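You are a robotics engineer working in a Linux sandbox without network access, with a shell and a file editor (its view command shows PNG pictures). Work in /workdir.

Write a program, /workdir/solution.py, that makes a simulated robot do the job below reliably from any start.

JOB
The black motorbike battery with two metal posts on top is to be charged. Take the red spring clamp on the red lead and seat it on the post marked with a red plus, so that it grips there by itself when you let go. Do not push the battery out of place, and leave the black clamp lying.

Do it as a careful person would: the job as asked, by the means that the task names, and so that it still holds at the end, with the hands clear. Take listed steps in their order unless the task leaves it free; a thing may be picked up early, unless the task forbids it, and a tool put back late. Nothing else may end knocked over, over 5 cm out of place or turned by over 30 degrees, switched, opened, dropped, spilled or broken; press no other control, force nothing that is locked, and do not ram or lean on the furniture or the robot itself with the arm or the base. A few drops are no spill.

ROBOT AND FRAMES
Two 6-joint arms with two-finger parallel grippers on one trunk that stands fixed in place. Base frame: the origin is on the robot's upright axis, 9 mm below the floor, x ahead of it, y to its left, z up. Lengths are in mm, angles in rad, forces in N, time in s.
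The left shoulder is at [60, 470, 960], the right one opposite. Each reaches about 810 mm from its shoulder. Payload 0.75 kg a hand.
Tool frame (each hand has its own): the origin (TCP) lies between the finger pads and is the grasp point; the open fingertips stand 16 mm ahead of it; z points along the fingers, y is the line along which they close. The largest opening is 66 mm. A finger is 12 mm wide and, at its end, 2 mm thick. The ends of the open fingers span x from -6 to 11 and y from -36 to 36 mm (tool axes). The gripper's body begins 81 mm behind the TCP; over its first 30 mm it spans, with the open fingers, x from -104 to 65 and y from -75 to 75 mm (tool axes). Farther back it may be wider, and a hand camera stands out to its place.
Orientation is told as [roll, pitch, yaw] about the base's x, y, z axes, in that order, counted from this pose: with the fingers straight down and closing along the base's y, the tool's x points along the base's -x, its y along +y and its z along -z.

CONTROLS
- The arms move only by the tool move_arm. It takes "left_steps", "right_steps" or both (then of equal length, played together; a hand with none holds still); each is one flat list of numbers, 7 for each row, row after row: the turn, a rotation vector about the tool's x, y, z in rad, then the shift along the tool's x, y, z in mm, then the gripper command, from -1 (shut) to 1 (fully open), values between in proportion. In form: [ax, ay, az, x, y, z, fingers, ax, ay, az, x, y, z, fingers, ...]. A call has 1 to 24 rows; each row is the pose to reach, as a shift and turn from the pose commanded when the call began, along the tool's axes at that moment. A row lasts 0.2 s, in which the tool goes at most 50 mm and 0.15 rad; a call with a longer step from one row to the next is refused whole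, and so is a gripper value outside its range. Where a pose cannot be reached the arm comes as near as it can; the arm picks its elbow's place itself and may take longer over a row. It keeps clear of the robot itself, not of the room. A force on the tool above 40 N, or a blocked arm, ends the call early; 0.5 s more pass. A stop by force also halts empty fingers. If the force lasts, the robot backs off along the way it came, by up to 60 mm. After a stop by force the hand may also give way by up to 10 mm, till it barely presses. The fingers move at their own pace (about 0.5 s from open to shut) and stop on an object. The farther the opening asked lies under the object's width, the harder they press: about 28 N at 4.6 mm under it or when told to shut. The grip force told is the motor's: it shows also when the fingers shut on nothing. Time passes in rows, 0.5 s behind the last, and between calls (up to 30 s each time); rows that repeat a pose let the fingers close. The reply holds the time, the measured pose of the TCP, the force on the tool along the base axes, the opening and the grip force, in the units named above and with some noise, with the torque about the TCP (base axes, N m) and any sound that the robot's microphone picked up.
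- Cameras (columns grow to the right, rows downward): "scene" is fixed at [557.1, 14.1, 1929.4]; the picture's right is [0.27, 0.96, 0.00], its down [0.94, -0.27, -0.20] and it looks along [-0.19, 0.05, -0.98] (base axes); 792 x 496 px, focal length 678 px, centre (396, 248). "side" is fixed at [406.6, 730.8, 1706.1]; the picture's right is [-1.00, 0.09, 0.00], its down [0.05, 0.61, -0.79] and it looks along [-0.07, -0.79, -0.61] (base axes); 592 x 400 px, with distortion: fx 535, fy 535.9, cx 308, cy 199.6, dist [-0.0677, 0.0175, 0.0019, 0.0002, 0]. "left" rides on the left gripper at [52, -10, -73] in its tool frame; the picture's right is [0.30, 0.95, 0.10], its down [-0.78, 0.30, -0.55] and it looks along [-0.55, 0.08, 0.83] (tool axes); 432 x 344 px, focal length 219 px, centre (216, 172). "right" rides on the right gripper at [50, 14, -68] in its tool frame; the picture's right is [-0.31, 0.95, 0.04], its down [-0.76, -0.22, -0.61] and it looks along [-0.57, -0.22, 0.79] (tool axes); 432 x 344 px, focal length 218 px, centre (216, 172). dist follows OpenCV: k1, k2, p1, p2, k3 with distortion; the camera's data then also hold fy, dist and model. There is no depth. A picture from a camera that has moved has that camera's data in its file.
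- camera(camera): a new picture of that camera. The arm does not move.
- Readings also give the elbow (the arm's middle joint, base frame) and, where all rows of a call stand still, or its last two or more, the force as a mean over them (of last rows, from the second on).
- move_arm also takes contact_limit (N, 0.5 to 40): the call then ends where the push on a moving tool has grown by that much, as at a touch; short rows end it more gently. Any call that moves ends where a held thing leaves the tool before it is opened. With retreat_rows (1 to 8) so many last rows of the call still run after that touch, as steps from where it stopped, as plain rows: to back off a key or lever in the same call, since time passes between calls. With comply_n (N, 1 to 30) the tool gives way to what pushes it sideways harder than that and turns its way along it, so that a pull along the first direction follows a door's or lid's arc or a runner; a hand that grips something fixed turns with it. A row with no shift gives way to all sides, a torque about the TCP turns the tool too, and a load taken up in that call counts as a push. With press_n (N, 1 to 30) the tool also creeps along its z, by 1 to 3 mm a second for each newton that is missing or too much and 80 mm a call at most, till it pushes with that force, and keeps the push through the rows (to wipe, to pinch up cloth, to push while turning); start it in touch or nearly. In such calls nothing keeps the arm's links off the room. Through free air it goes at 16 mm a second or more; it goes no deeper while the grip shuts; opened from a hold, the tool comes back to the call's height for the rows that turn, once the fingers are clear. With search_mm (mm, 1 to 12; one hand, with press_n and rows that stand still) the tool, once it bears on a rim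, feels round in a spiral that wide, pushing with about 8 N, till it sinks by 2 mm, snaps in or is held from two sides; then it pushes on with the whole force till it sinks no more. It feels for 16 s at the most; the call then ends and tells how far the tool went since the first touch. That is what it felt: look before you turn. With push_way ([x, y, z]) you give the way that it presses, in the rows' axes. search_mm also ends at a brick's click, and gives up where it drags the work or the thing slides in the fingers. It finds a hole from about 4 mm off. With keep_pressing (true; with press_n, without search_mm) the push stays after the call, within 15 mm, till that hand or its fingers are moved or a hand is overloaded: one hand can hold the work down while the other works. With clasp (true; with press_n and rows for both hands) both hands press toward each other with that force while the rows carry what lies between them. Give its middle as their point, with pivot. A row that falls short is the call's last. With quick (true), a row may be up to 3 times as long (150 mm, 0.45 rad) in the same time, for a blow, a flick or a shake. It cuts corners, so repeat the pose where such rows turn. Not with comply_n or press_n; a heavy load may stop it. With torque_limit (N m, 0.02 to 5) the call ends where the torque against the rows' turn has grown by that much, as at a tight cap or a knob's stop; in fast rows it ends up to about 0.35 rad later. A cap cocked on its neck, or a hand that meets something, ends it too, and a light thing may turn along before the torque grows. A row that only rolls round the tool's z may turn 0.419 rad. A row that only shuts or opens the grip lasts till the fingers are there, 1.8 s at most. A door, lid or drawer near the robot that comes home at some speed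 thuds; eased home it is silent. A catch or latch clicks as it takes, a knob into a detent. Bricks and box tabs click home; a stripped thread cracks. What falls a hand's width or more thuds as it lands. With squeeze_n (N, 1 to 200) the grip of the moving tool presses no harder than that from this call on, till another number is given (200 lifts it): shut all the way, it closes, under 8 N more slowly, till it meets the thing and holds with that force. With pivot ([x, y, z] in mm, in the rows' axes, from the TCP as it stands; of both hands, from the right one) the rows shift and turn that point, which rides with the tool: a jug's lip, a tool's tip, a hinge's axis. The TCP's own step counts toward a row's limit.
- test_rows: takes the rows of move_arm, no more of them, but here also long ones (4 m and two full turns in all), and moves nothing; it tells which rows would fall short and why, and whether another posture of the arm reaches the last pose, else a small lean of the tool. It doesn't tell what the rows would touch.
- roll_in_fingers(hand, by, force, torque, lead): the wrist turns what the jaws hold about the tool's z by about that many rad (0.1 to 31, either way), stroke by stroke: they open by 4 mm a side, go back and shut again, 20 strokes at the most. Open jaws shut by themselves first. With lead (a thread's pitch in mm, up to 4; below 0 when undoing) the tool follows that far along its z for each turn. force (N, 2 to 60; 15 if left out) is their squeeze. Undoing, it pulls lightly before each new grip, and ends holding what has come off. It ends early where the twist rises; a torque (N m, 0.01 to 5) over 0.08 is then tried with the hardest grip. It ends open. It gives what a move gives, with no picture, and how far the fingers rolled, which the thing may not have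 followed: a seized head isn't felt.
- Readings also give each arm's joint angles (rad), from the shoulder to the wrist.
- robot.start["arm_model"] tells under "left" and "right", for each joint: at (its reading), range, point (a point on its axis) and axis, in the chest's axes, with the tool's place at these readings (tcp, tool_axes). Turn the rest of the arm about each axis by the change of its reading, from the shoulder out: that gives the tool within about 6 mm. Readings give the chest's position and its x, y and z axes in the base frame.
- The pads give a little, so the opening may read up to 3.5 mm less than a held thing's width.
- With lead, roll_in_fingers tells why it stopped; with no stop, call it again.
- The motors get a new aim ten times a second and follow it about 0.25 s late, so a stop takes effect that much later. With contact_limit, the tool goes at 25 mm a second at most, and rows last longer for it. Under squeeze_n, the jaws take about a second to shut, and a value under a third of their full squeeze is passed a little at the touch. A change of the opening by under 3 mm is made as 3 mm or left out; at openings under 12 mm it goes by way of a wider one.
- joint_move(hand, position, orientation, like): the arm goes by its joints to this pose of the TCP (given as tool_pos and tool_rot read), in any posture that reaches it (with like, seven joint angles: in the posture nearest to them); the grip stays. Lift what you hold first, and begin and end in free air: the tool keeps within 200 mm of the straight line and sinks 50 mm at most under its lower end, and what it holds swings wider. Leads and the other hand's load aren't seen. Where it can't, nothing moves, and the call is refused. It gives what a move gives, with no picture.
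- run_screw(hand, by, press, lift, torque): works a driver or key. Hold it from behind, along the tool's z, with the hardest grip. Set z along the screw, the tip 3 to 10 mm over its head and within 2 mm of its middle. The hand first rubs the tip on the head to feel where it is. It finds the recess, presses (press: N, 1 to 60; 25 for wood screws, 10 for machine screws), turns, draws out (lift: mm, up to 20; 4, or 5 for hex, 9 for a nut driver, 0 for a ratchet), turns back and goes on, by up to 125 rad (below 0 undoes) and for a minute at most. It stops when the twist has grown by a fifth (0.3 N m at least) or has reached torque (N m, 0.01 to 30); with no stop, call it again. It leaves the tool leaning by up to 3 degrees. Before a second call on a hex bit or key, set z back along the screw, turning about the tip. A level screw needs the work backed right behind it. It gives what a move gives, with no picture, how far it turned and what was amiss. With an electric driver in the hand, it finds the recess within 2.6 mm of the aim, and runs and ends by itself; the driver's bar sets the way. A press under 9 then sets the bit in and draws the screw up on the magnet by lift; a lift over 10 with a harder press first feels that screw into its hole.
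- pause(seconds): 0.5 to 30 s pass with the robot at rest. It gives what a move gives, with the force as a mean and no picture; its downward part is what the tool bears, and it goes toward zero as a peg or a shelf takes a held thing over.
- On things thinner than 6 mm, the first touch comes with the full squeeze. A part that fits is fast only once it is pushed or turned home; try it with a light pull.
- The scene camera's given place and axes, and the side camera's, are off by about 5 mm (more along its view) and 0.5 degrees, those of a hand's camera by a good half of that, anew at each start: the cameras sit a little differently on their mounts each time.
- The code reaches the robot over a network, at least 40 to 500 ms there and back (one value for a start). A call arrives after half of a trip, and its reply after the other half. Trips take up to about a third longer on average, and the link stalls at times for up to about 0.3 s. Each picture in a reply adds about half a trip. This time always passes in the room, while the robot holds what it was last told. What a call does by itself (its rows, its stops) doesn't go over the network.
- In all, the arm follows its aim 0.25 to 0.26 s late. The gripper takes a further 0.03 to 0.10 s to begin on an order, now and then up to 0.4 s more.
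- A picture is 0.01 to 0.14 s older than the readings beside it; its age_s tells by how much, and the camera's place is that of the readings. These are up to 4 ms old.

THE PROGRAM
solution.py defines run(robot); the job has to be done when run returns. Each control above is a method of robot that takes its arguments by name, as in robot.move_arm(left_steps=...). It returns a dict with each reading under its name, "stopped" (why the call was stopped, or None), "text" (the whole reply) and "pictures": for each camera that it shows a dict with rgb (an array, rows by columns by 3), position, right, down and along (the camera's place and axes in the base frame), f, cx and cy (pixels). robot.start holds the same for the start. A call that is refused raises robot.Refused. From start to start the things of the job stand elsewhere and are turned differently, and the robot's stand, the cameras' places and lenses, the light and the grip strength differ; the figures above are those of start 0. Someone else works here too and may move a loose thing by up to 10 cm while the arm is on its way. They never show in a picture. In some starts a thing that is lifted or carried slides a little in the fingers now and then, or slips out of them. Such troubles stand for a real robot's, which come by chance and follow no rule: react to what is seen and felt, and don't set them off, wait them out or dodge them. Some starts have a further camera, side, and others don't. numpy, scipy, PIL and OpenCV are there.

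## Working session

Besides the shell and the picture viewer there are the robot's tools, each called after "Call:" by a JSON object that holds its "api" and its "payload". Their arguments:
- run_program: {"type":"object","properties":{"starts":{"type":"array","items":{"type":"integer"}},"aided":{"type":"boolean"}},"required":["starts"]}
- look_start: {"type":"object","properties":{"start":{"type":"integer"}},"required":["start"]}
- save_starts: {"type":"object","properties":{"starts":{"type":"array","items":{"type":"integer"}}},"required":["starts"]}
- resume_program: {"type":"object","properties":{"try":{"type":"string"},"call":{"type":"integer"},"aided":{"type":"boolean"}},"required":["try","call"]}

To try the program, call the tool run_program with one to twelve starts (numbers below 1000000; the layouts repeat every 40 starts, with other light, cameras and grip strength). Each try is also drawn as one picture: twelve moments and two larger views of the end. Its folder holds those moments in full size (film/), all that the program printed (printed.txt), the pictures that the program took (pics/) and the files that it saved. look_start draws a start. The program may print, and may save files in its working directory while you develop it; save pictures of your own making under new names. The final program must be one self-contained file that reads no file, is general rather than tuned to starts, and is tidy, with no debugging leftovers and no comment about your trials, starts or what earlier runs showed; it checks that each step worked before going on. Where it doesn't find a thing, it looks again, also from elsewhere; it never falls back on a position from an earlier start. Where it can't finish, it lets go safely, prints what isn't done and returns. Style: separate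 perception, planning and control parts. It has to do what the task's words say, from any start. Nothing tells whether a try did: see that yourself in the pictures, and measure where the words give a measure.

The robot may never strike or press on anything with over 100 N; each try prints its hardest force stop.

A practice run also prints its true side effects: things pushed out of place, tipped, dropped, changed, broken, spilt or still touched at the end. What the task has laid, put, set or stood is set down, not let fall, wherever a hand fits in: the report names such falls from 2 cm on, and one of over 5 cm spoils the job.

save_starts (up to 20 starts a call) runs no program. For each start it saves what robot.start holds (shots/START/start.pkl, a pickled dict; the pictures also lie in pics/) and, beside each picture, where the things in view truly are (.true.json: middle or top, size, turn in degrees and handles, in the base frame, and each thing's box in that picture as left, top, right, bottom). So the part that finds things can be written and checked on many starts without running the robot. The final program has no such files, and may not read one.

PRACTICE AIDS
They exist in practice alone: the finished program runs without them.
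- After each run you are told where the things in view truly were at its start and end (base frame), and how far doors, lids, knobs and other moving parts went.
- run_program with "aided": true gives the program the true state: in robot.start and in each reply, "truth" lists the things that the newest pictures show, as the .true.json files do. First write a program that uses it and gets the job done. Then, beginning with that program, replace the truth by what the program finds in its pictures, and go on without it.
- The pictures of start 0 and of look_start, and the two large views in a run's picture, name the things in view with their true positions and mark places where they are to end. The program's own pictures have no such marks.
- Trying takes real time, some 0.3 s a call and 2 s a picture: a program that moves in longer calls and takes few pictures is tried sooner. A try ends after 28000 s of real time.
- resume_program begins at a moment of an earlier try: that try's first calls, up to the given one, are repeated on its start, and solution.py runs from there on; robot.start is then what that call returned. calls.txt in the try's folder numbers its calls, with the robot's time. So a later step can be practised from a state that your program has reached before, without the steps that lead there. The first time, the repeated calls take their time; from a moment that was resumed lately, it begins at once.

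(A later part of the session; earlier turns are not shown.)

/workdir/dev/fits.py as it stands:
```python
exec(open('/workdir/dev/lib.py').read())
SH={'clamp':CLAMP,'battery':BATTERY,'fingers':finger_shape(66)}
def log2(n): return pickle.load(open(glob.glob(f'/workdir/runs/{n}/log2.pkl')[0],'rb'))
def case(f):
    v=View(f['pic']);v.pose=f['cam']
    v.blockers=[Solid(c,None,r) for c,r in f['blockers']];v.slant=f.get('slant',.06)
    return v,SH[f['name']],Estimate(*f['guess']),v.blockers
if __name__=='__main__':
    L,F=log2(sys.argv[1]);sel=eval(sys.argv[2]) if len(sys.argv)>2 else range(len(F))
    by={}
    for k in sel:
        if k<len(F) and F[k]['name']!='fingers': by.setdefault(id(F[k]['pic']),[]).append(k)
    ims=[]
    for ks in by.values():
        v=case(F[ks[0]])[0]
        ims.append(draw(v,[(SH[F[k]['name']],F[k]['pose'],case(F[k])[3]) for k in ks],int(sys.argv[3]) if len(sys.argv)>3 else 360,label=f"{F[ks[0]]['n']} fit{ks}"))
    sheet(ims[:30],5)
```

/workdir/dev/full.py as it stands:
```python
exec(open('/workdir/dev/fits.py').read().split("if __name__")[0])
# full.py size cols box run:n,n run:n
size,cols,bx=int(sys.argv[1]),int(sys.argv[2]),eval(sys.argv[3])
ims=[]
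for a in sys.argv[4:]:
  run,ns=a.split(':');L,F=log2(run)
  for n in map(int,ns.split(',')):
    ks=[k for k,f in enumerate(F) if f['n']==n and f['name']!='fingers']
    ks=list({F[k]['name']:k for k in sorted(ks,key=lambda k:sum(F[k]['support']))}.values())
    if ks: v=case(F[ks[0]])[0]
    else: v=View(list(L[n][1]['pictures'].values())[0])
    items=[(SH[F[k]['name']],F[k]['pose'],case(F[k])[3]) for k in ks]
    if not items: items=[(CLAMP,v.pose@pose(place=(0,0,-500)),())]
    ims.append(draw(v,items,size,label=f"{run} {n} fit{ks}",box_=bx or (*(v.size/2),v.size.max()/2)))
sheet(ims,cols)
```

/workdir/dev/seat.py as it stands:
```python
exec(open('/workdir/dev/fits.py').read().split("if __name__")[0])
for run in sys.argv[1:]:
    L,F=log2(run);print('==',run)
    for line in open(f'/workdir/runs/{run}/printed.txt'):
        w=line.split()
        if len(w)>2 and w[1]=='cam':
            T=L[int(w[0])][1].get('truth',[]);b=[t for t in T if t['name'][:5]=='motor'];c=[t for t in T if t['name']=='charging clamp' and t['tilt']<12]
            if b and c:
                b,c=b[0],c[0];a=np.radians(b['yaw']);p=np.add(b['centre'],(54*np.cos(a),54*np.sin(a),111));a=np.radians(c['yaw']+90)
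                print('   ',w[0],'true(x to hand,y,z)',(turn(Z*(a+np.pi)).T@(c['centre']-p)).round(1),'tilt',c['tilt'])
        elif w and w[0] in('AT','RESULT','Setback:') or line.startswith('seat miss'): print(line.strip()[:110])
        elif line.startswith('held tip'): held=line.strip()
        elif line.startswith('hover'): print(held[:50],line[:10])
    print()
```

View /tmp/a.png

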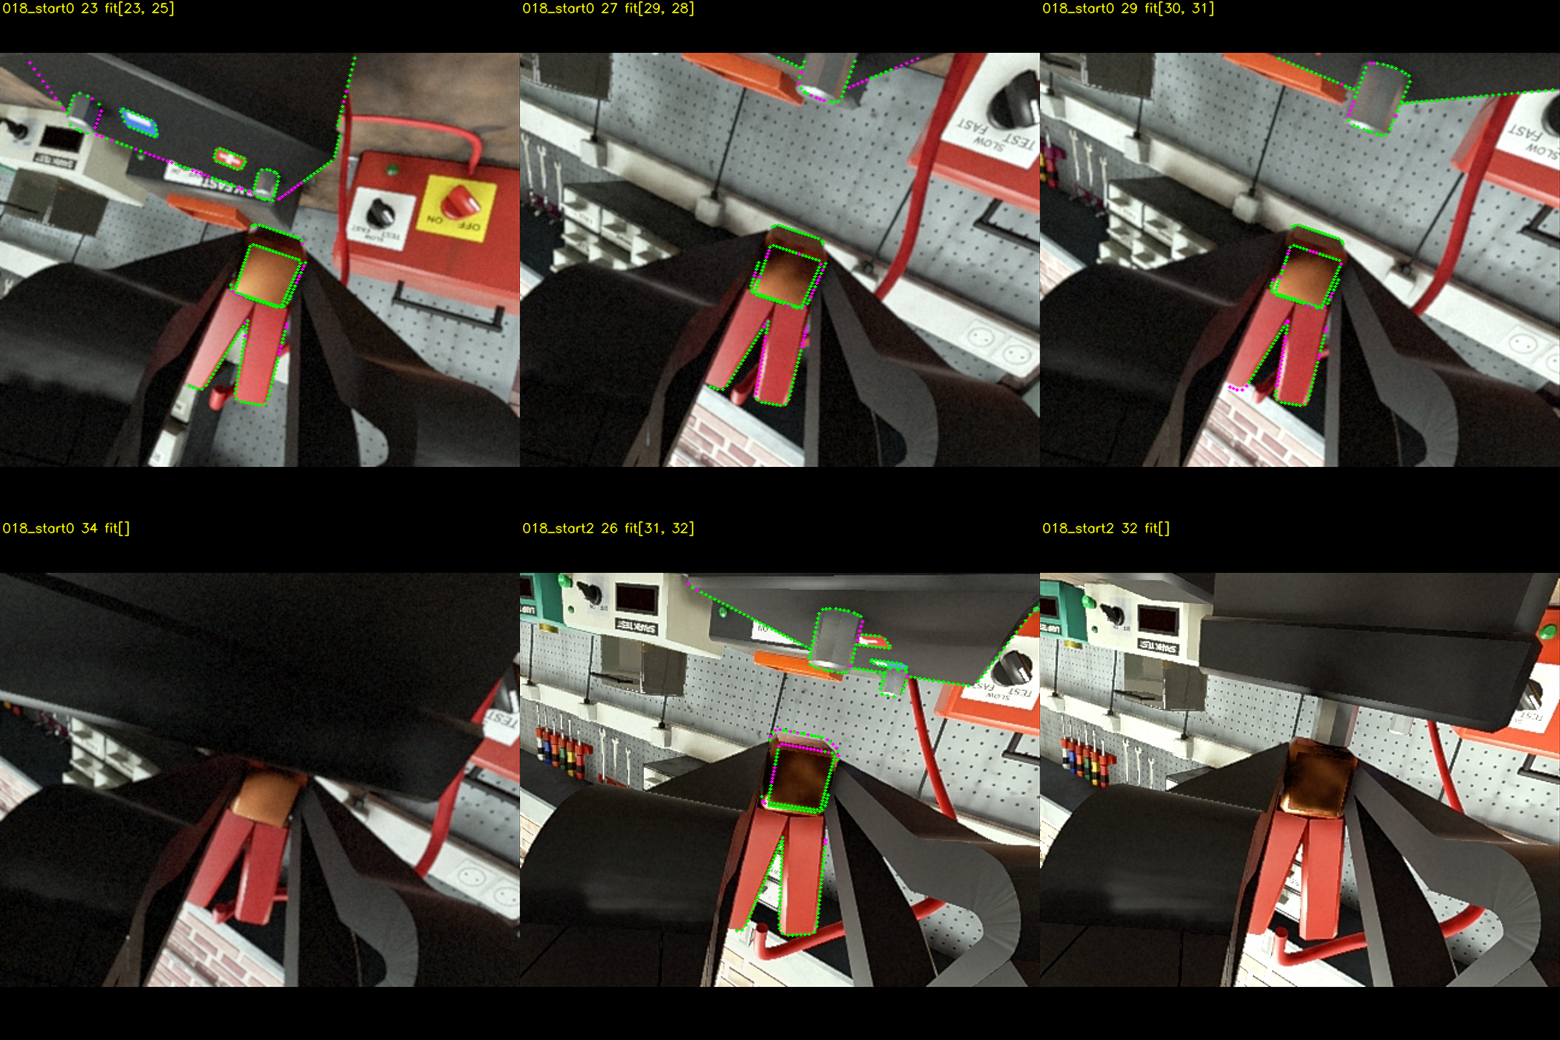

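Call:
{"api": "run_program", "payload": {"starts": [1,6,10,11,13,17,19], "aided": true}}

```text
start 1: the program ran to its end; ended at 463 s after 240 calls; force stops 0; side effects: none; picture: runs/019_start1/film.png
truly, at the start (base frame, mm): charging clamp middle [524.0, -345.0, 879.0], turned -128.0 degrees; motorbike battery middle [476.0, -595.0, 939.0], turned -77.0 degrees; battery pack middle [302.0, -663.0, 897.0], turned -113.0 degrees; red charging lead middle [622.0, -476.0, 875.0]; battery pack middle [389.0, -759.0, 897.0], turned -144.0 degrees; charging clamp middle [598.0, -251.0, 879.0], turned -128.0 degrees; charger mode dial middle [717.0, -545.0, 956.0], turned to 0.0 degrees (shut 0.0, open 90.0); tool pack charger switch middle [547.0, -763.0, 928.0], turned to 0.0 degrees (shut 0.0, open 90.0)
truly, at the end (base frame, mm): charging clamp middle [487.0, -647.0, 1051.0], turned -92.0 degrees; motorbike battery middle [475.0, -595.0, 939.0], turned -77.0 degrees; red charging lead middle [584.0, -559.0, 972.0]; battery pack middle [303.0, -664.0, 897.0], turned -113.0 degrees; battery pack middle [389.0, -759.0, 897.0], turned -144.0 degrees
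truly, parts that move: charger mode dial turns from 0 (shut) to 90 (open) degrees: 0 at the start, 0 to 0 on the way, 0 at the end; tool pack charger switch turns from 0 (shut) to 90 (open) degrees: 0 at the start, 0 to 0 on the way, 0 at the end; battery charger switch turns from 0 (shut) to 90 (open) degrees: 0 at the start, 0 to 0 on the way, 0 at the end; electrics bench first drawer slides from 0 (shut) to 440 (open) mm: 0 at the start, 0 to 0 on the way, 0 at the end; electrics bench second drawer slides from 0 (shut) to 440 (open) mm: 0 at the start, 0 to 0 on the way, 0 at the end; electrics bench third drawer slides from 0 (shut) to 440 (open) mm: 0 at the start, 0 to 0 on the way, 0 at the end; injectors drawer slides from 0 (shut) to 133 (open) mm: 0 at the start, 0 to 0 on the way, 0 at the end; clips drawer slides from 0 (shut) to 133 (open) mm: 0 at the start, 0 to 0 on the way, 0 at the end

start 6: the program ran to its end; ended at 200 s after 91 calls; force stops 0; side effects: none; picture: runs/019_start6/film.png
truly, at the start (base frame, mm): charging clamp middle [440.0, 164.0, 884.0], turned -88.0 degrees; motorbike battery middle [450.0, 26.0, 945.0], turned 115.0 degrees; charging clamp middle [436.0, 284.0, 884.0], turned -88.0 degrees; battery pack middle [477.0, -231.0, 903.0], turned -105.0 degrees; black charging lead middle [555.0, 363.0, 880.0]; red charging lead middle [597.0, 137.0, 880.0]; battery pack middle [608.0, -222.0, 903.0], turned -90.0 degrees
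truly, at the end (base frame, mm): charging clamp middle [427.0, 75.0, 1056.0], turned -115.0 degrees; motorbike battery middle [450.0, 26.0, 945.0], turned 115.0 degrees; charging clamp middle [436.0, 284.0, 884.0], turned -88.0 degrees; clean spark plug middle [559.0, -411.0, 886.0], turned 44.0 degrees; black charging lead middle [555.0, 363.0, 880.0]; sooty spark plug middle [570.0, -589.0, 886.0], turned 27.0 degrees; battery pack middle [477.0, -231.0, 903.0], turned -105.0 degrees
truly, parts that move: charger mode dial turns from 0 (shut) to 90 (open) degrees: 0 at the start, 0 to 0 on the way, 0 at the end; battery charger switch turns from 0 (shut) to 90 (open) degrees: 0 at the start, 0 to 0 on the way, 0 at the end; electrics bench first drawer slides from 0 (shut) to 440 (open) mm: 0 at the start, 0 to 0 on the way, 0 at the end; electrics bench second drawer slides from 0 (shut) to 440 (open) mm: 0 at the start, 0 to 0 on the way, 0 at the end; tool pack charger switch turns from 0 (shut) to 90 (open) degrees: 0 at the start, 0 to 0 on the way, 0 at the end; electrics bench third drawer slides from 0 (shut) to 440 (open) mm: 74.1 at the start, 74.1 to 74.1 on the way, 74.1 at the end

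start 10: the program ran to its end; ended at 134 s after 64 calls; force stops 0; side effects: none; picture: runs/019_start10/film.png
truly, at the start (base frame, mm): charging clamp middle [509.0, 105.0, 896.0], turned -90.0 degrees; motorbike battery middle [498.0, -66.0, 956.0], turned -87.0 degrees; charging clamp middle [510.0, 225.0, 896.0], turned -90.0 degrees; battery pack middle [528.0, -288.0, 914.0], turned -72.0 degrees
truly, at the end (base frame, mm): charging clamp middle [501.0, -120.0, 1068.0], turned 152.0 degrees; motorbike battery middle [498.0, -66.0, 956.0], turned -87.0 degrees; clean spark plug middle [527.0, -533.0, 898.0], turned -17.0 degrees; battery pack middle [528.0, -288.0, 914.0], turned -72.0 degrees; charging clamp middle [510.0, 225.0, 896.0], turned -90.0 degrees
truly, parts that move: battery charger switch turns from 0 (shut) to 90 (open) degrees: 0 at the start, 0 to 0 on the way, 0 at the end; charger mode dial turns from 0 (shut) to 90 (open) degrees: 0 at the start, 0 to 0 on the way, 0 at the end; electrics bench first drawer slides from 0 (shut) to 440 (open) mm: 0 at the start, 0 to 0 on the way, 0 at the end; electrics bench second drawer slides from 0 (shut) to 440 (open) mm: 0 at the start, 0 to 0 on the way, 0 at the end; tool pack charger switch turns from 0 (shut) to 90 (open) degrees: 0 at the start, 0 to 0 on the way, 0 at the end; electrics bench third drawer slides from 0 (shut) to 440 (open) mm: 0 at the start, 0 to 0 on the way, 0 at the end

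start 11: the program ran to its end; ended at 79 s after 39 calls; force stops 0; side effects: none; picture: runs/019_start11/film.png
truly, at the start (base frame, mm): charging clamp middle [466.0, 96.0, 878.0], turned -90.0 degrees; motorbike battery middle [457.0, -133.0, 939.0], turned -125.0 degrees; battery pack middle [491.0, -286.0, 897.0], turned -109.0 degrees; hand brush middle [500.0, 736.0, 910.0], turned -95.0 degrees; charging clamp middle [467.0, 216.0, 878.0], turned -90.0 degrees; black charging lead middle [595.0, 287.0, 874.0]
truly, at the end (base frame, mm): charging clamp middle [426.0, -177.0, 1050.0], turned -128.0 degrees; motorbike battery middle [457.0, -133.0, 939.0], turned -125.0 degrees; clean spark plug middle [555.0, -485.0, 880.0], turned 29.0 degrees; battery pack middle [491.0, -286.0, 897.0], turned -109.0 degrees; charging clamp middle [467.0, 216.0, 878.0], turned -90.0 degrees
truly, parts that move: electrics bench first drawer slides from 0 (shut) to 440 (open) mm: 68.3 at the start, 68.3 to 68.3 on the way, 68.3 at the end; charger mode dial turns from 0 (shut) to 90 (open) degrees: 0 at the start, 0 to 0 on the way, 0 at the end; battery charger switch turns from 0 (shut) to 90 (open) degrees: 0 at the start, 0 to 0 on the way, 0 at the end; tool pack charger switch turns from 0 (shut) to 90 (open) degrees: 0 at the start, 0 to 0 on the way, 0 at the end; electrics bench third drawer slides from 0 (shut) to 440 (open) mm: 0 at the start, 0 to 0 on the way, 0 at the end

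start 13: the program ran to its end; ended at 104 s after 69 calls; force stops 8, the hardest at 40 N; side effects: bike battery is still touched; picture: runs/019_start13/film.png
truly, at the start (base frame, mm): charging clamp middle [357.0, 34.0, 885.0], turned -91.0 degrees; motorbike battery middle [442.0, -81.0, 948.0], turned 158.0 degrees; charging clamp middle [358.0, 154.0, 885.0], turned -91.0 degrees; black charging lead middle [463.0, 217.0, 881.0]; battery pack middle [375.0, -362.0, 903.0], turned -118.0 degrees; red charging lead middle [540.0, -14.0, 881.0]; charger mode dial middle [632.0, -7.0, 962.0], turned to 0.0 degrees (shut 0.0, open 90.0); battery charger switch middle [633.0, 66.0, 935.0], turned to 0.0 degrees (shut 0.0, open 90.0); battery pack middle [509.0, -362.0, 903.0], turned -98.0 degrees
truly, at the end (base frame, mm): charging clamp middle [430.0, -81.0, 1011.0], turned -117.0 degrees; motorbike battery middle [435.0, -72.0, 945.0], turned 158.0 degrees; red charging lead middle [521.0, -33.0, 914.0]; charging clamp middle [358.0, 154.0, 885.0], turned -91.0 degrees; charger mode dial middle [632.0, -7.0, 962.0], turned to 0.0 degrees (shut 0.0, open 90.0); battery charger switch middle [633.0, 66.0, 935.0], turned to 0.0 degrees (shut 0.0, open 90.0); black charging lead middle [463.0, 217.0, 881.0]; battery pack middle [375.0, -362.0, 903.0], turned -118.0 degrees; clean spark plug middle [405.0, -527.0, 887.0], turned -5.0 degrees; tool pack charger switch middle [629.0, -284.0, 935.0], turned to 0.0 degrees (shut 0.0, open 90.0); battery pack middle [509.0, -362.0, 903.0], turned -98.0 degrees; sooty spark plug middle [480.0, -668.0, 887.0], turned 19.0 degrees; spark plug tester switch middle [625.0, -654.0, 935.0],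 turned to 0.0 degrees (shut 0.0, open 90.0)
truly, parts that move: charger mode dial turns from 0 (shut) to 90 (open) degrees: 0 at the start, 0 to 0 on the way, 0 at the end; battery charger switch turns from 0 (shut) to 90 (open) degrees: 0 at the start, 0 to 0 on the way, 0 at the end; spark plug tester switch turns from 0 (shut) to 90 (open) degrees: 0 at the start, 0 to 0 on the way, 0 at the end; electrics bench first drawer slides from 0 (shut) to 440 (open) mm: 0 at the start, 0 to 0 on the way, 0 at the end; electrics bench second drawer slides from 0 (shut) to 440 (open) mm: 0 at the start, 0 to 0 on the way, 0 at the end; tool pack charger switch turns from 0 (shut) to 90 (open) degrees: 0 at the start, 0 to 0 on the way, 0 at the end; electrics bench third drawer slides from 0 (shut) to 440 (open) mm: 0 at the start, 0 to 0 on the way, 0 at the end

start 17: the program ran to its end; ended at 178 s after 79 calls; force stops 0; side effects: none; picture: runs/019_start17/film.png
truly, at the start (base frame, mm): charging clamp middle [344.0, 96.0, 879.0], turned -91.0 degrees; motorbike battery middle [396.0, -13.0, 939.0], turned -9.0 degrees; charging clamp middle [345.0, 216.0, 879.0], turned -91.0 degrees; battery pack middle [355.0, -292.0, 897.0], turned -71.0 degrees; black charging lead middle [457.0, 263.0, 875.0]; red charging lead middle [506.0, 55.0, 875.0]; battery pack middle [490.0, -295.0, 897.0], turned -85.0 degrees; battery charger switch middle [620.0, 127.0, 928.0], turned to 0.0 degrees (shut 0.0, open 90.0); charger mode dial middle [619.0, 54.0, 956.0], turned to 0.0 degrees (shut 0.0, open 90.0); tool pack charger switch middle [615.0, -223.0, 928.0], turned to 0.0 degrees (shut 0.0, open 90.0)
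truly, at the end (base frame, mm): charging clamp middle [449.0, -21.0, 1051.0], turned -168.0 degrees; motorbike battery middle [396.0, -13.0, 939.0], turned -9.0 degrees; clean spark plug middle [464.0, -521.0, 880.0], turned 36.0 degrees; battery pack middle [355.0, -292.0, 897.0], turned -71.0 degrees; sooty spark plug middle [465.0, -607.0, 880.0], turned 19.0 degrees; battery pack middle [490.0, -295.0, 897.0], turned -85.0 degrees; black charging lead middle [457.0, 263.0, 875.0]; charging clamp middle [345.0, 216.0, 879.0], turned -91.0 degrees; spark plug tester switch middle [609.0, -593.0, 928.0], turned to 0.0 degrees (shut 0.0, open 90.0); spark plug tester hood middle [706.0, -570.0, 1048.0], turned to -0.0 degrees (shut 0.0, open 100.0)
truly, parts that move: battery charger switch turns from 0 (shut) to 90 (open) degrees: 0 at the start, 0 to 0 on the way, 0 at the end; charger mode dial turns from 0 (shut) to 90 (open) degrees: 0 at the start, 0 to 0 on the way, 0 at the end; tool pack charger switch turns from 0 (shut) to 90 (open) degrees: 0 at the start, 0 to 0 on the way, 0 at the end; spark plug tester switch turns from 0 (shut) to 90 (open) degrees: 0 at the start, 0 to 0 on the way, 0 at the end; spark plug tester hood turns from 0 (shut) to 100 (open) degrees: -0 at the start, -0 to -0 on the way, -0 at the end; electrics bench first drawer slides from 0 (shut) to 440 (open) mm: 0 at the start, 0 to 0 on the way, 0 at the end; electrics bench second drawer slides from 0 (shut) to 440 (open) mm: 0 at the start, 0 to 0 on the way, 0 at the end; electrics bench third drawer slides from 0 (shut) to 440 (open) mm: 0 at the start, 0 to 0 on the way, 0 at the end

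start 19: the program ran to its end; ended at 111 s after 61 calls; force stops 0; side effects: none; picture: runs/019_start19/film.png
truly, at the start (base frame, mm): charging clamp middle [630.0, -325.0, 890.0], turned -134.0 degrees; motorbike battery middle [592.0, -558.0, 953.0], turned -68.0 degrees; battery pack middle [374.0, -628.0, 908.0], turned -135.0 degrees; battery pack middle [469.0, -725.0, 908.0], turned -87.0 degrees
truly, at the end (base frame, mm): charging clamp middle [606.0, -611.0, 1064.0], turned -79.0 degrees; motorbike battery middle [592.0, -559.0, 953.0], turned -68.0 degrees; battery pack middle [374.0, -628.0, 908.0], turned -135.0 degrees; battery pack middle [469.0, -725.0, 908.0], turned -87.0 degrees; red charging lead middle [693.0, -543.0, 965.0]
truly, parts that move: charger mode dial turns from 0 (shut) to 90 (open) degrees: 0 at the start, 0 to 0 on the way, 0 at the end; battery charger switch turns from 0 (shut) to 90 (open) degrees: 0 at the start, 0 to 0 on the way, 0 at the end; electrics bench first drawer slides from 0 (shut) to 440 (open) mm: 0 at the start, 0 to 0 on the way, 0 at the end; tool pack charger switch turns from 0 (shut) to 90 (open) degrees: 0 at the start, 0 to 0 on the way, 0 at the end; electrics bench second drawer slides from 0 (shut) to 440 (open) mm: 0 at the start, 0 to 0 on the way, 0 at the end; electrics bench third drawer slides from 0 (shut) to 440 (open) mm: 0 at the start, 0 to 0 on the way, 0 at the end; spark plug tester hood turns from 0 (shut) to 100 (open) degrees: -0 at the start, -0 to -0 on the way, -0 at the end; spark plug tester switch turns from 0 (shut) to 90 (open) degrees: 0 at the start, 0 to 0 on the way, 0 at the end
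```

```bash
cd /workdir && cat > dev/sum.sh <<'E'
#!/bin/sh
for d in "$@"; do for f in /workdir/runs/$d/printed.txt; do echo == $f; grep -E "PLAN|Setback|RESULT|seat cost|grips|Not done|thud|Traceback|Error" $f | sed -e 's/np.float64//g' -e 's/\(\.[0-9][0-9]\)[0-9]*/\1/g' | cut -c1-150; done; done
E
chmod +x dev/sum.sh; dev/sum.sh '019_start*'
```

```text
== /workdir/runs/019_start1/printed.txt
PLAN right 0.15 Grasp(on_jaw=True, tilt=(0.3), lean=(0.0))
Setback: the right arm: stopped in row 6 (right hand): the held thing left the tool; the commanded pose is now the measured one.
PLAN right 0.15 Grasp(on_jaw=True, tilt=(0.3), lean=(0.0))
seat cost 0.10 4.45
RESULT 24.0 [-4.4   5.64 35.55]  [-0.51 -2.78 -3.13]
RESULT 23.72 [ 0.35 -1.84 34.83]  [ 0.94 -2.33 -5.13]
RESULT 22.65 [-4.84  3.64 35.11]  [ 0.46 -1.45 -1.87]
RESULT 21.83 [-2.98  3.51 33.77]  [-0.78 -1.4  -4.17]
RESULT 25.29 [-0.24  1.07 35.36]  [-1.01 -1.8  -9.61]
Setback: the clamp did not snap on.
PLAN right 0.15 Grasp(on_jaw=True, tilt=(0.3), lean=(0.0))
seat cost 0.13 4.45
RESULT 20.62 [ 0.01  2.34 36.6 ]  [ 1.41 -1.57  1.67]
RESULT 21.01 [-3.24  1.62 37.39]  [-0.22 -1.69 -0.56]
RESULT 18.61 [ 1.89  2.51 33.95]  [ 1.96 -1.08 -2.63]
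Setback: lost sight of the post.
seat cost inf None
Setback: the post cannot be reached with this hold.
PLAN right 0.15 Grasp(on_jaw=True, tilt=(0.3), lean=(0.0))
seat cost 0.20 4.45
RESULT 12.0 [ 7.45 -2.05 19.01] snap [ 0.72 -0.12 -0.27]
The red clamp grips the plus post.
== /workdir/runs/019_start10/printed.txt
PLAN left 3.16 Grasp(on_jaw=False, tilt=(-0.3), lean=(-0.09))
seat cost 0.19 5.75
RESULT 12.0 [-1.75  1.61 18.47] snap [ 0.76  1.09 -0.13]
The red clamp grips the plus post.
== /workdir/runs/019_start11/printed.txt
PLAN left 1.34 Grasp(on_jaw=True, tilt=(0.14), lean=(-0.09))
seat cost 0.77 4.62
RESULT 12.0 [-0.9  -2.8  19.08] snap [-0.54 -0.37 -3.51]
The red clamp grips the plus post.
== /workdir/runs/019_start13/printed.txt
PLAN left 0.61 Grasp(on_jaw=True, tilt=(0.07), lean=(-0.09))
seat cost 0.39 6.19
RESULT 24.16 [-1.2   0.14 35.54]  [  1.11  -0.37 -13.18]
Setback: the left arm: stopped in row 11 (left hand): the arm was blocked; the commanded pose is now the measured one.
seat cost 0.39 6.19
Setback: the left arm: stopped in row 5 (left hand): the force on the tool passed its limit at 40 N (the readings are from after the stop); the comman
seat cost 0.39 6.19
Setback: the left arm: stopped in row 6 (left hand): the force on the tool passed its limit at 40 N (the readings are from after the stop); the comman
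seat cost 0.39 6.19
Setback: the left arm: stopped in row 5 (left hand): the force on the tool passed its limit at 40 N (the readings are from after the stop); the comman
seat cost 0.39 6.19
Setback: the left arm: stopped in row 5 (left hand): the force on the tool passed its limit at 40 N (the readings are from after the stop); the comman
seat cost 0.39 6.19
Setback: the left arm: stopped in row 5 (left hand): the force on the tool passed its limit at 40 N (the readings are from after the stop); the comman
seat cost 0.39 6.19
Setback: the left arm: stopped in row 5 (left hand): the force on the tool passed its limit at 40 N (the readings are from after the stop); the comman
seat cost 0.39 6.19
Setback: the left arm: stopped in row 5 (left hand): the force on the tool passed its limit at 40 N (the readings are from after the stop); the comman
Setback: the left arm: stopped in row 4 (left hand): the force on the tool passed its limit at 40 N (the readings are from after the stop); the comman
Not done: the red clamp is not seated on the plus post.
== /workdir/runs/019_start17/printed.txt
PLAN left 1.65 Grasp(on_jaw=True, tilt=(0.22), lean=(-0.30))
Setback: the fingers did not close on the clamp as meant.
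PLAN left 1.58 Grasp(on_jaw=True, tilt=(0.22), lean=(-0.30))
Setback: the fingers did not close on the clamp as meant.
PLAN left 1.37 Grasp(on_jaw=True, tilt=(0.37), lean=(-0.30))
seat cost 0.27 1.91
RESULT 18.0 [-9.79  9.18 23.74] snap [ 0.39 -0.11  0.25]
The red clamp grips the plus post.
== /workdir/runs/019_start19/printed.txt
PLAN right 1.24 Grasp(on_jaw=True, tilt=(0.22), lean=(0.30))
seat cost 0.13 4.53
RESULT 23.05 [-1.06  0.07 36.96]  [ 0.39 -0.84 -0.82]
RESULT 24.11 [-3.52  0.46 36.09]  [-0.32 -1.15 -4.13]
RESULT 12.0 [-0.34 -0.15 20.72] snap [ 1.25 -0.35  0.29]
The red clamp grips the plus post.
== /workdir/runs/019_start6/printed.txt
PLAN left 1.76 Grasp(on_jaw=True, tilt=(0.3), lean=(-0.4))
Setback: the fingers did not close on the clamp as meant.
PLAN left 1.76 Grasp(on_jaw=True, tilt=(0.3), lean=(-0.4))
Setback: the fingers did not close on the clamp as meant.
PLAN left 1.76 Grasp(on_jaw=True, tilt=(0.3), lean=(-0.4))
Setback: the fingers did not close on the clamp as meant.
PLAN left 1.62 Grasp(on_jaw=True, tilt=(0.22), lean=(-0.30))
seat cost 0.12 0.69
RESULT 12.0 [ 6.38 -1.79 20.24] snap [ 1.41 -0.27 -0.57]
The red clamp grips the plus post.
```

View /workdir/runs/019_start13/film.png

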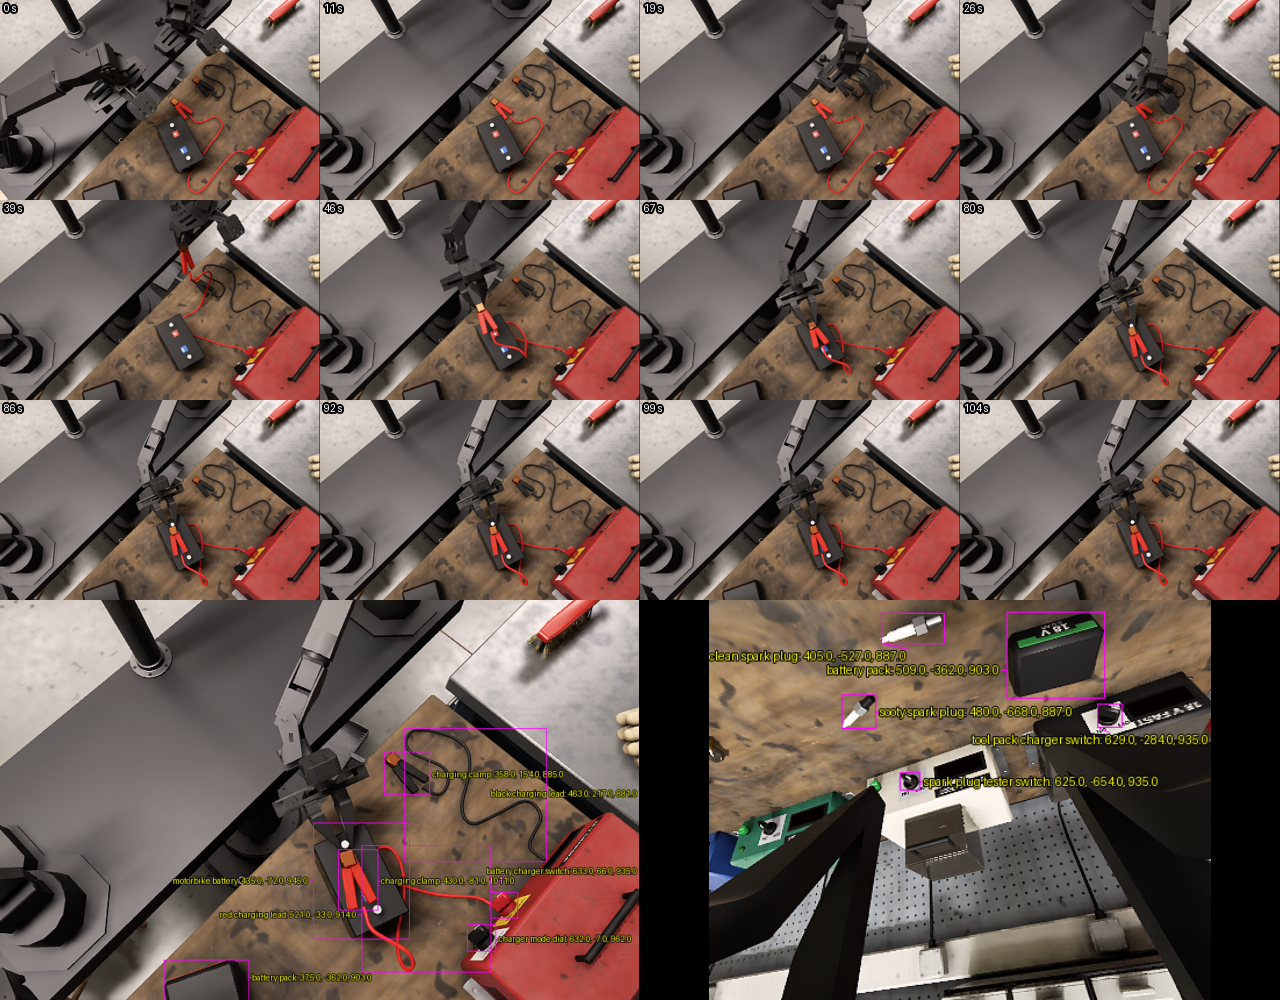

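```bash
cd /workdir && grep -vE "fingers \[" runs/019_start13/printed.txt | sed -n 14,75p | cut -c1-165
```

```text
7 cam left ([442.0, -81.0, 948.0], 158.0, 2)
      fit9 clamp [307.4  40.5 891.2] d [11.2 -7.9 -5.3] [-1.6 -2.7  0.3] Q 0.89
      fit10 clamp [307.3  40.5 892.5] d [12.7 -0.4 -3. ] [-1.6 -3.3 -0.4] Q 0.9
      fit11 clamp [424.   26.3 867.4] d [-12.7  -2.9  -6.7] [-5.6 -1.   0.4] Q 0.35
      fit12 clamp [331.4  77.8 879.3] d [-0.3  0.2 -0.4] [4.3 1.5 0.1] Q 0.25
8 cam scene ([442.0, -81.0, 948.0], 158.0, 2)
      fit13 battery [ 440.7  -83.  1005.5] d [-0.1  0.   0.5] [0.4 1.3 0. ] Q 0.98
      fit14 battery [ 440.6  -82.8 1004. ] d [ 0.1 -0.1 -1.1] [0.4 0.7 0. ] Q 0.97
      fit15 battery [ 487.5  -78.5 1024. ] d [-9.1 -1.8 18.9] [ 0.   0.1 -2.7] Q 0.28
9 l pick_up>take_hold>set_opening 23.2 [328.9, 44.5, 1042.2] e,w 0.65 1.745 F [-14.09, 19.05, -9.59] gap 42.0  
10 l take_hold>settle 25.8 [332.0, 42.9, 977.2] e,w 0.84 1.573 F [2.1, -2.5, 6.9] gap 42.0  
11 cam left ([442.0, -81.0, 948.0], 158.0, 2)
      fit16 clamp [310.7  40.5 893.4] d [ 1.4 -0.1  3.3] [ 0.3 -0.2 -0. ] Q 0.93
miss [75.75 -0.98 -2.95]
12 l take_hold>settle 28.4 [327.4, 40.1, 927.0] e,w 0.96 1.431 F [-0.4, 1.9, 5.5] gap 42.0  
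13 cam left ([442.0, -81.0, 948.0], 158.0, 2)
      fit17 clamp [313.9  40.6 893.1] d [ 0.1 -0.2  3.2] [ 0.5  0.2 -0.4] Q 0.92
miss [25.52  1.68 -4.12]
14 l take_hold>settle 31.0 [328.4, 42.6, 900.6] e,w 1.04 1.344 F [2.2, -1.6, 4.9] gap 42.0  
15 cam left ([442.0, -81.0, 948.0], 158.0, 2)
      fit18 clamp [315.4  40.6 893.2] d [ 0.3 -0.1  1.4] [ 0.3 -0.1 -0. ] Q 0.93
miss [-0.69 -0.9  -1.44]
16 l pick_up>take_hold>set_opening 32.8 [327.7, 42.5, 900.1] e,w 1.04 1.344 F [0.26, 1.01, 5.07] gap 21.3  
17 cam left ([442.0, -81.0, 948.0], 158.0, 2)
      fit19 clamp [315.5  41.6 893.6] d [1.1 0.2 0.7] [0.3 0.7 1.5] Q 0.9
held tip [-7.75  0.07  6.29] [-0.01 -0.08 -0.03]
18 l pick_up>travel 38.8 [286.5, 96.6, 1190.4] e,w 0.66 1.826 F [-7.5, 9.2, -9.1] gap 21.0  
19 l pick_up>travel 40.6 [313.2, 61.6, 1076.3] e,w 0.65 1.827 F [-1.8, 1.5, 3.3] gap 21.0  
20 cam scene ([327.0, 49.0, 1032.0], -89.0, 148) ([439.0, -78.0, 945.0], 162.0, 0)
      fit20 battery [ 439.2  -81.3 1006.4] d [ 2.  -1.   0.9] [0.3 0.9 3.6] Q 0.95
      fit21 battery [ 439.2  -81.2 1005.4] d [-0.3  1.4 -0.1] [ 0.3  0.4 -3.8] Q 0.95
21 cam left ([327.0, 50.0, 1032.0], -89.0, 148) ([439.0, -78.0, 945.0], 162.0, 0)
      fit22 clamp [ 295.8   60.  1062.8] d [-7.7  0.  -4.4] [ 0.4 -5.2 -0.1] Q 0.27
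      fit23 clamp [ 292.1   60.6 1067.8] d [-3.1  0.1 -8.6] [  0.5 -13.2   0.3] Q 0.22
held tip [-7.75  0.07  6.29] [-0.01 -0.08 -0.03]
seat cost 0.3942423609330106 6.19591884457987
22 l find_post>travel 45.6 [336.9, -41.6, 1081.7] e,w 0.94 1.101 F [6.61, -21.37, 3.99] gap 21.0  
23 cam left ([369.0, -71.0, 1078.0], -114.0, 93) ([439.0, -78.0, 945.0], 162.0, 0)
      fit24 clamp [ 333.8  -39.7 1060.4] d [-1.7 -0.2 -8.3] [-0.3 -6.9  0.8] Q 0.23
      fit25 clamp [ 332.   -39.2 1060.7] d [-0.1  0.1 -9. ] [-0.1 -7.9  0.3] Q 0.23
held tip [-7.75  0.07  6.29] [-0.01 -0.08 -0.03]
      fit26 battery [441.7 -62.  987.3] d [  3.5 -19.1 -19.2] [ 0.7 -3.3  0.6] Q 0.98
      fit27 battery [437.8 -37.2 998.1] d [ -4.3 -14.6  -8.4] [-1.3 -1.3  5.4] Q 0.51
24 l line_up>settle 49.8 [381.5, -30.0, 1069.1] e,w 1.14 0.983 F [-0.5, -1.8, 5.1] gap 21.0  
25 cam left ([412.0, -59.0, 1080.0], -108.0, 75) ([439.0, -78.0, 945.0], 162.0, 0)
      fit28 clamp [ 384.8  -30.2 1048.8] d [-1.2  0.1 -7.2] [-0.1  1.5  0.4] Q 0.21
      fit29 clamp [ 382.6  -29.8 1055.1] d [ 2.8  0.1 -1.8] [ -0.2 -26.4   0. ] Q 0.15
held tip [-7.75  0.07  6.29] [-0.01 -0.08 -0.03]
      fit30 battery [450.1 -58.6 989.2] d [-6.9 -5.7  2.4] [-0.6  0.8  1.4] Q 0.9
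seat miss [19.38 -7.6  48.66] [-0.01 -0.26  0.13]
26 l line_up>settle 53.2 [394.8, -37.8, 1058.2] e,w 1.29 0.883 F [1.2, -1.4, 4.1] gap 21.0  
27 cam left ([418.0, -72.0, 1075.0], -113.0, 64) ([439.0, -78.0, 945.0], 162.0, 0)
      fit31 clamp [ 404.2  -41.2 1039.1] d [-3.7 -0.1 -6.9] [ 0.2 -3.7  0.3] Q 0.25
      fit32 clamp [ 404.1  -41.2 1039.1] d [-3.6 -0.1 -7. ] [ 0.2 -3.9  0.4] Q 0.25
held tip [-7.75  0.07  6.29] [-0.01 -0.08 -0.03]
      fit33 battery [456.6 -58.4 993.1] d [-6.  -2.   4.1] [0.2 0.9 0.5] Q 0.94
seat miss [ 6.01 -1.97 36.66] [-0.01 -0.06  0.04]
28 l line_up>settle 56.5 [398.8, -41.5, 1055.0] e,w 1.32 0.866 F [0.9, -2.0, 4.3] gap 21.0  
29 cam left ([420.0, -77.0, 1073.0], -115.0, 61) ([439.0, -78.0, 945.0], 162.0, 0)
      fit34 clamp [ 409.   -45.9 1036.6] d [-3.7 -0.1 -6.9] [ 0.1 -3.5  0.3] Q 0.24
      fit35 clamp [ 415.7  -48.6 1046.9] d [-10.6   0.1   3.7] [ -0.4 -11.5  -0.1] Q 0.16
held tip [-7.75  0.07  6.29] [-0.01 -0.08 -0.03]
```

```bash
cd /workdir && sed -i "s/elif line.startswith('held tip'): held=line.strip()/elif line.startswith('held tip'): print('      ',line.strip())/" dev/seat.py && python dev/seat.py 019_start1 019_start19 2>&1 | cut -c1-100
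```

```text
== 019_start1
       held tip [-7.97  0.01  6.21] [-0.02 -0.3  -0.  ]
Setback: the right arm: stopped in row 6 (right hand): the held thing left the tool; the commanded p
       held tip [-7.67 -0.07  6.46] [-0.02 -0.31 -0.  ]
       held tip [-7.    0.05  6.32] [-0.02 -0.31  0.01]
       held tip [-8.13 -0.03  7.03] [-0.   -0.26 -0.  ]
       held tip [-7.1  -0.07  8.55] [ 0.   -0.21  0.  ]
seat miss [ 20.8  -45.26  44.42] [-0.1  -0.27  0.16]
    46 true(x to hand,y,z) [ -0.9 -15.6  39. ] tilt 5
       held tip [-7.72 -0.02  8.63] [-0.   -0.21 -0.01]
seat miss [ -1.85 -16.19  37.96] [-0.05 -0.05  0.09]
    48 true(x to hand,y,z) [ 4.2 -0.5 33. ] tilt 1
       held tip [-7.87  0.06  8.75] [ 0.   -0.21 -0.01]
seat miss [-1.93  1.1  31.73] [-0.01 -0.01  0.01]
AT [ 0.19 -0.38  4.47]
RESULT 24.0 [-4.4   5.64 35.55]  [-0.51 -2.78 -3.13]
    56 true(x to hand,y,z) [7.1 0.5 0. ] tilt 0
    59 true(x to hand,y,z) [ 8.2 -0.5 34. ] tilt 2
       held tip [-8.57  0.02  6.57] [ 0.   -0.23 -0.01]
seat miss [ 0.79  1.64 32.99] [-0.01  0.03  0.  ]
AT [ 0.44 -0.63  4.57]
RESULT 23.726482854829783 [ 0.35 -1.84 34.83]  [ 0.94 -2.33 -5.13]
    66 true(x to hand,y,z) [ 8.2 -0.3  0. ] tilt 0
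    69 true(x to hand,y,z) [ 5.2 -2.4 31. ] tilt 1
       held tip [-8.51  0.01  7.1 ] [ 0.   -0.23 -0.01]
seat miss [-0.09 -0.03 30.53] [-0.    0.    0.01]
AT [0.36 0.15 4.33]
RESULT 22.657338409376628 [-4.84  3.64 35.11]  [ 0.46 -1.45 -1.87]
    78 true(x to hand,y,z) [ 4.2 -1.5  0. ] tilt 0
    81 true(x to hand,y,z) [ 6.2 -2.4 33. ] tilt 0
       held tip [-9.45 -0.01  6.49] [ 0.01 -0.24 -0.01]
seat miss [ 1.24 -0.55 31.79] [0.   0.01 0.  ]
AT [-0.48 -0.3   3.23]
RESULT 21.83777734608399 [-2.98  3.51 33.77]  [-0.78 -1.4  -4.17]
    90 true(x to hand,y,z) [6.1 1.5 1. ] tilt 3
    93 true(x to hand,y,z) [ 8.2 -0.5 37. ] tilt 0
       held tip [-11.82  -0.16   2.96] [ 0.01 -0.25 -0.01]
seat miss [ 2.36  1.13 35.06] [0.   0.01 0.01]
AT [ 0.29 -0.9   4.59]
RESULT 25.296426439015907 [-0.24  1.07 35.36]  [-1.01 -1.8  -9.61]
    101 true(x to hand,y,z) [ 5.3 -3.4  0. ] tilt 0
Setback: the clamp did not snap on.
    103 true(x to hand,y,z) [ 4.2 -2.5  2. ] tilt 1
       held tip [-10.62   0.17  -5.91] [ 0.01 -0.28 -0.01]
       held tip [-7.33 -0.05  5.73] [-0.  -0.3 -0. ]
       held tip [-7.29 -0.18  5.75] [-0.   -0.29  0.  ]
       held tip [-6.24 -0.02  6.73] [ 0.01 -0.13 -0.  ]
       held tip [-5.92  0.01  6.31] [ 0.01 -0.14  0.  ]
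seat miss [ 19.5  -55.19  46.77] [-0.12 -0.3   0.22]
    142 true(x to hand,y,z) [ -4.4 -17.3  45. ] tilt 5
       held tip [-6.43  0.1   6.5 ] [ 0.01 -0.14 -0.01]
seat miss [  3.01 -19.91  45.75] [-0.05 -0.05  0.11]
    144 true(x to hand,y,z) [-2.9  1.3 34. ] tilt 2
       held tip [-7.17  0.03  6.96] [ 0.01 -0.14 -0.  ]
seat miss [ 4.47 -1.2  34.63] [-0. -0.  0.]
    146 true(x to hand,y,z) [-7.9  0.2 37. ] tilt 2
       held tip [-7.35  0.08  7.04] [ 0.01 -0.14 -0.01]
seat miss [ 0.03 -3.38 37.19] [ 0.01 -0.01  0.01]
AT [0.01 0.23 4.97]
RESULT 20.629242971492733 [ 0.01  2.34 36.6 ]  [ 1.41 -1.57  1.67]
    152 true(x to hand,y,z) [-13.    4.9   0. ] tilt 9
    155 true(x to hand,y,z) [-13.1   5.9  32. ] tilt 9
       held tip [-7.7   0.    9.57] [ 0.01 -0.01 -0.  ]
seat miss [ 0.37  1.93 32.64] [ 0.   -0.12  0.  ]
    157 true(x to hand,y,z) [-8.   4.1 43. ] tilt 3
       held tip [-7.21 -0.07  9.1 ] [ 0.01 -0.01  0.  ]
seat miss [-1.05 -0.46 43.8 ] [-0.01  0.    0.  ]
AT [-0.32  0.41  5.54]
RESULT 21.016607693383243 [-3.24  1.62 37.39]  [-0.22 -1.69 -0.56]
    166 true(x to hand,y,z) [-5.   5.2  0. ] tilt 4
    169 true(x to hand,y,z) [-7.   4.1 41. ] tilt 4
       held tip [-7.41  0.02  6.93] [ 0.01  0.01 -0.  ]
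seat miss [ 1.3   0.5  41.74] [-0.   -0.02  0.  ]
AT [ 0.06 -0.18  6.47]
RESULT 18.61997223635253 [ 1.89  2.51 33.95]  [ 1.96 -1.08 -2.63]
       held tip [-6.7  -0.23  8.82] [0.01 0.62 0.  ]
seat miss [ 2.05  1.42 48.18] [-0.01 -0.61 -0.01]
    183 true(x to hand,y,z) [-8.9  5.2 82. ] tilt 2
       held tip [-3.9  -0.03  5.99] [-0.    0.92 -0.  ]
seat miss [-2.62  0.44 88.69] [-0.  -0.3  0. ]
       held tip [-4.12 -0.05  4.22] [ 0.    0.91 -0.  ]
Setback: lost sight of the post.
       held tip [-4.05 -0.01  3.29] [-0.    0.92  0.  ]
Setback: the post cannot be reached with this hold.
       held tip [-4.06 -0.02  3.19] [-0.    0.91  0.  ]
       held tip [-7.27 -0.02  4.74] [-0.01 -0.3  -0.01]
       held tip [-7.15 -0.12  4.72] [-0.01 -0.29 -0.  ]
       held tip [-7.78 -0.02  5.02] [-0.   -0.29 -0.  ]
       held tip [-7.33 -0.08  4.74] [-0.  -0.3 -0. ]
seat miss [ 21.44 -35.35  47.87] [-0.1  -0.21  0.15]
    227 true(x to hand,y,z) [ -0.3 -11.6  38. ] tilt 4
       held tip [-7.05 -0.13  4.62] [-0.   -0.31 -0.  ]
seat miss [  3.65 -12.13  38.55] [-0.05 -0.03  0.07]
    229 true(x to hand,y,z) [-1.8 -0.7 29. ] tilt 1
       held tip [-7.08 -0.04  4.65] [ 0.   -0.31 -0.  ]
seat miss [-2.37 -0.53 28.36] [-0.    0.    0.01]
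AT [ 0.72 -0.12  4.23]
RESULT 12.0 [ 7.45 -2.05 19.01] snap [ 0.72 -0.12 -0.27]
    233 true(x to hand,y,z) [-0.9  0.4  1. ] tilt 1
    235 true(x to hand,y,z) [ 0.2 -0.6  1. ] tilt 1
       held tip [-8.38  0.12  6.66] [-0.01 -0.32 -0.  ]
    238 true(x to hand,y,z) [ 0.2 -0.6  1. ] tilt 0

== 019_start19
       held tip [-3.92 -0.15  5.79] [ 0.   -0.31 -0.02]
       held tip [-4.07 -0.15  5.88] [-0.   -0.3  -0.02]
       held tip [-3.96 -0.2   5.81] [ 0.01 -0.3  -0.01]
       held tip [-3.71 -0.2   5.75] [ 0.   -0.31 -0.02]
seat miss [ 25.88 -27.44  48.98] [-0.09 -0.24  0.1 ]
    26 true(x to hand,y,z) [10.8 -6.5 32. ] tilt 3
       held tip [-3.7  -0.18  5.71] [ 0.   -0.31 -0.02]
seat miss [-1.43 -8.21 31.14] [-0.03 -0.06  0.05]
    28 true(x to hand,y,z) [16.9  5.  24. ] tilt 3
       held tip [-3.74 -0.23  5.72] [ 0.   -0.31 -0.01]
seat miss [ 5.16  2.93 24.04] [-0.    0.    0.01]
    30 true(x to hand,y,z) [10.9  1.5 21. ] tilt 3
       held tip [-3.81 -0.19  5.74] [ 0.   -0.31 -0.02]
seat miss [ 2.22 -0.15 20.98] [-0.01 -0.    0.  ]
AT [-0.41  0.36  6.08]
RESULT 23.05702399322573 [-1.06  0.07 36.96]  [ 0.39 -0.84 -0.82]
    36 true(x to hand,y,z) [10.6  0.7 -1. ] tilt 4
    39 true(x to hand,y,z) [ 9.8  1.9 24. ] tilt 4
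       held tip [-4.36  0.01  5.37] [-0.01 -0.35 -0.01]
seat miss [ 0.34  0.05 22.64] [0.02 0.05 0.  ]
AT [0.28 0.25 5.47]
RESULT 24.117773870678366 [-3.52  0.46 36.09]  [-0.32 -1.15 -4.13]
    46 true(x to hand,y,z) [15.9  1.9  0. ] tilt 8
    49 true(x to hand,y,z) [10.8  1.9 24. ] tilt 7
       held tip [-3.05 -0.13  0.99] [ 0.   -0.42 -0.  ]
seat miss [-1.21 -0.49 24.82] [-0.01  0.07 -0.01]
    51 true(x to hand,y,z) [10.4 -0.2 21. ] tilt 3
       held tip [-2.87 -0.15  0.93] [ 0.   -0.43 -0.  ]
seat miss [ 1.19 -2.15 21.78] [-0.    0.01 -0.  ]
AT [ 0.15 -0.75  5.09]
RESULT 12.0 [-0.34 -0.15 20.72] snap [ 1.25 -0.35  0.29]
    55 true(x to hand,y,z) [6.5 0.7 0. ] tilt 3
    57 true(x to hand,y,z) [6.5 0.7 0. ] tilt 4
       held tip [-2.43 -0.16  0.66] [-0.   -0.44 -0.01]
    60 true(x to hand,y,z) [6.5 0.7 0. ] tilt 4
```

```bash
cd /workdir && python dev/full.py 400 4 '(216,150,200)' 019_start1:42,44,46,48,138,140,142,146,223,225,227,229 && grep -E "battery \[|^[0-9]+ cam" runs/019_start1/printed.txt | awk '/^42 /,/^56 /' | cut -c1-150;  grep -E "battery \[|^[0-9]+ cam" runs/019_start1/printed.txt | awk '/^138 /,/^152 /' | cut -c1-150
```

```text
42 cam right ([443.0, -620.0, 1108.0], -94.0, 31) ([476.0, -595.0, 939.0], -77.0, 0)
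      fit41 battery [ 471.1 -596.6  991.2] d [ 4.2 -5.7 -8.9] [-1.6 -2.6  2.4] Q 0.89
      fit42 battery [ 470.7 -596.7  991.5] d [ 2.9  8.6 -8.6] [-1.9 -2.1 -4.5] Q 0.89
44 cam right ([479.0, -605.0, 1094.0], -82.0, 18) ([476.0, -595.0, 939.0], -77.0, 0)
      fit44 battery [ 471.5 -595.5  991.2] d [-0.9  0.6  0. ] [-0.1 -0.1  0.8] Q 0.93
46 cam right ([488.0, -632.0, 1089.0], -86.0, 5) ([476.0, -595.0, 939.0], -77.0, 0)
      fit46 battery [ 467.9 -592.8  989.7] d [-3.7 -2.6 -1.3] [ 0.1 -0.5 -0.4] Q 0.66
48 cam right ([484.0, -647.0, 1083.0], -91.0, 1) ([476.0, -595.0, 939.0], -77.0, 0)
      fit48 battery [ 466.5 -592.6  988.2] d [-0.6 -1.3 -1.6] [ 0.1 -0.3 -0.2] Q 0.75
56 cam right ([481.0, -648.0, 1050.0], -91.0, 0) ([476.0, -595.0, 939.0], -77.0, 0)
138 cam right ([449.0, -620.0, 1106.0], -94.0, 39) ([476.0, -595.0, 939.0], -77.0, 0)
      fit79 battery [ 471.2 -597.   991.4] d [ 4.6 -5.8 -8.7] [-1.6 -2.4  2.5] Q 0.89
      fit80 battery [ 470.7 -597.1  991.8] d [ 0.8  8.7 -8.3] [-1.9 -1.9 -4.4] Q 0.89
140 cam right ([481.0, -596.0, 1096.0], -79.0, 20) ([476.0, -595.0, 939.0], -77.0, 0)
      fit82 battery [ 471.3 -594.8  991.4] d [-2.1  1.2 -0.3] [-0.  -0.5  0.3] Q 0.96
142 cam right ([491.0, -630.0, 1095.0], -85.0, 5) ([476.0, -595.0, 939.0], -77.0, 0)
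      fit84 battery [ 475.2 -594.2  988.5] d [ 0.5  4.  -2.7] [-0.2 -0.2 -0.7] Q 0.78
144 cam right ([491.0, -649.0, 1084.0], -91.0, 2) ([476.0, -595.0, 939.0], -77.0, 0)
      fit86 battery [ 478.6 -594.5  987.9] d [ 1.2  3.2 -0.6] [-0.2  0.4 -0.1] Q 0.62
146 cam right ([496.0, -648.0, 1087.0], -91.0, 2) ([476.0, -595.0, 939.0], -77.0, 0)
      fit88 battery [ 479.8 -595.   988.2] d [0.8 1.  0.3] [ 0.4  0.4 -0.7] Q 0.77
152 cam right ([501.0, -653.0, 1050.0], -92.0, 9) ([476.0, -595.0, 939.0], -77.0, 0)
```

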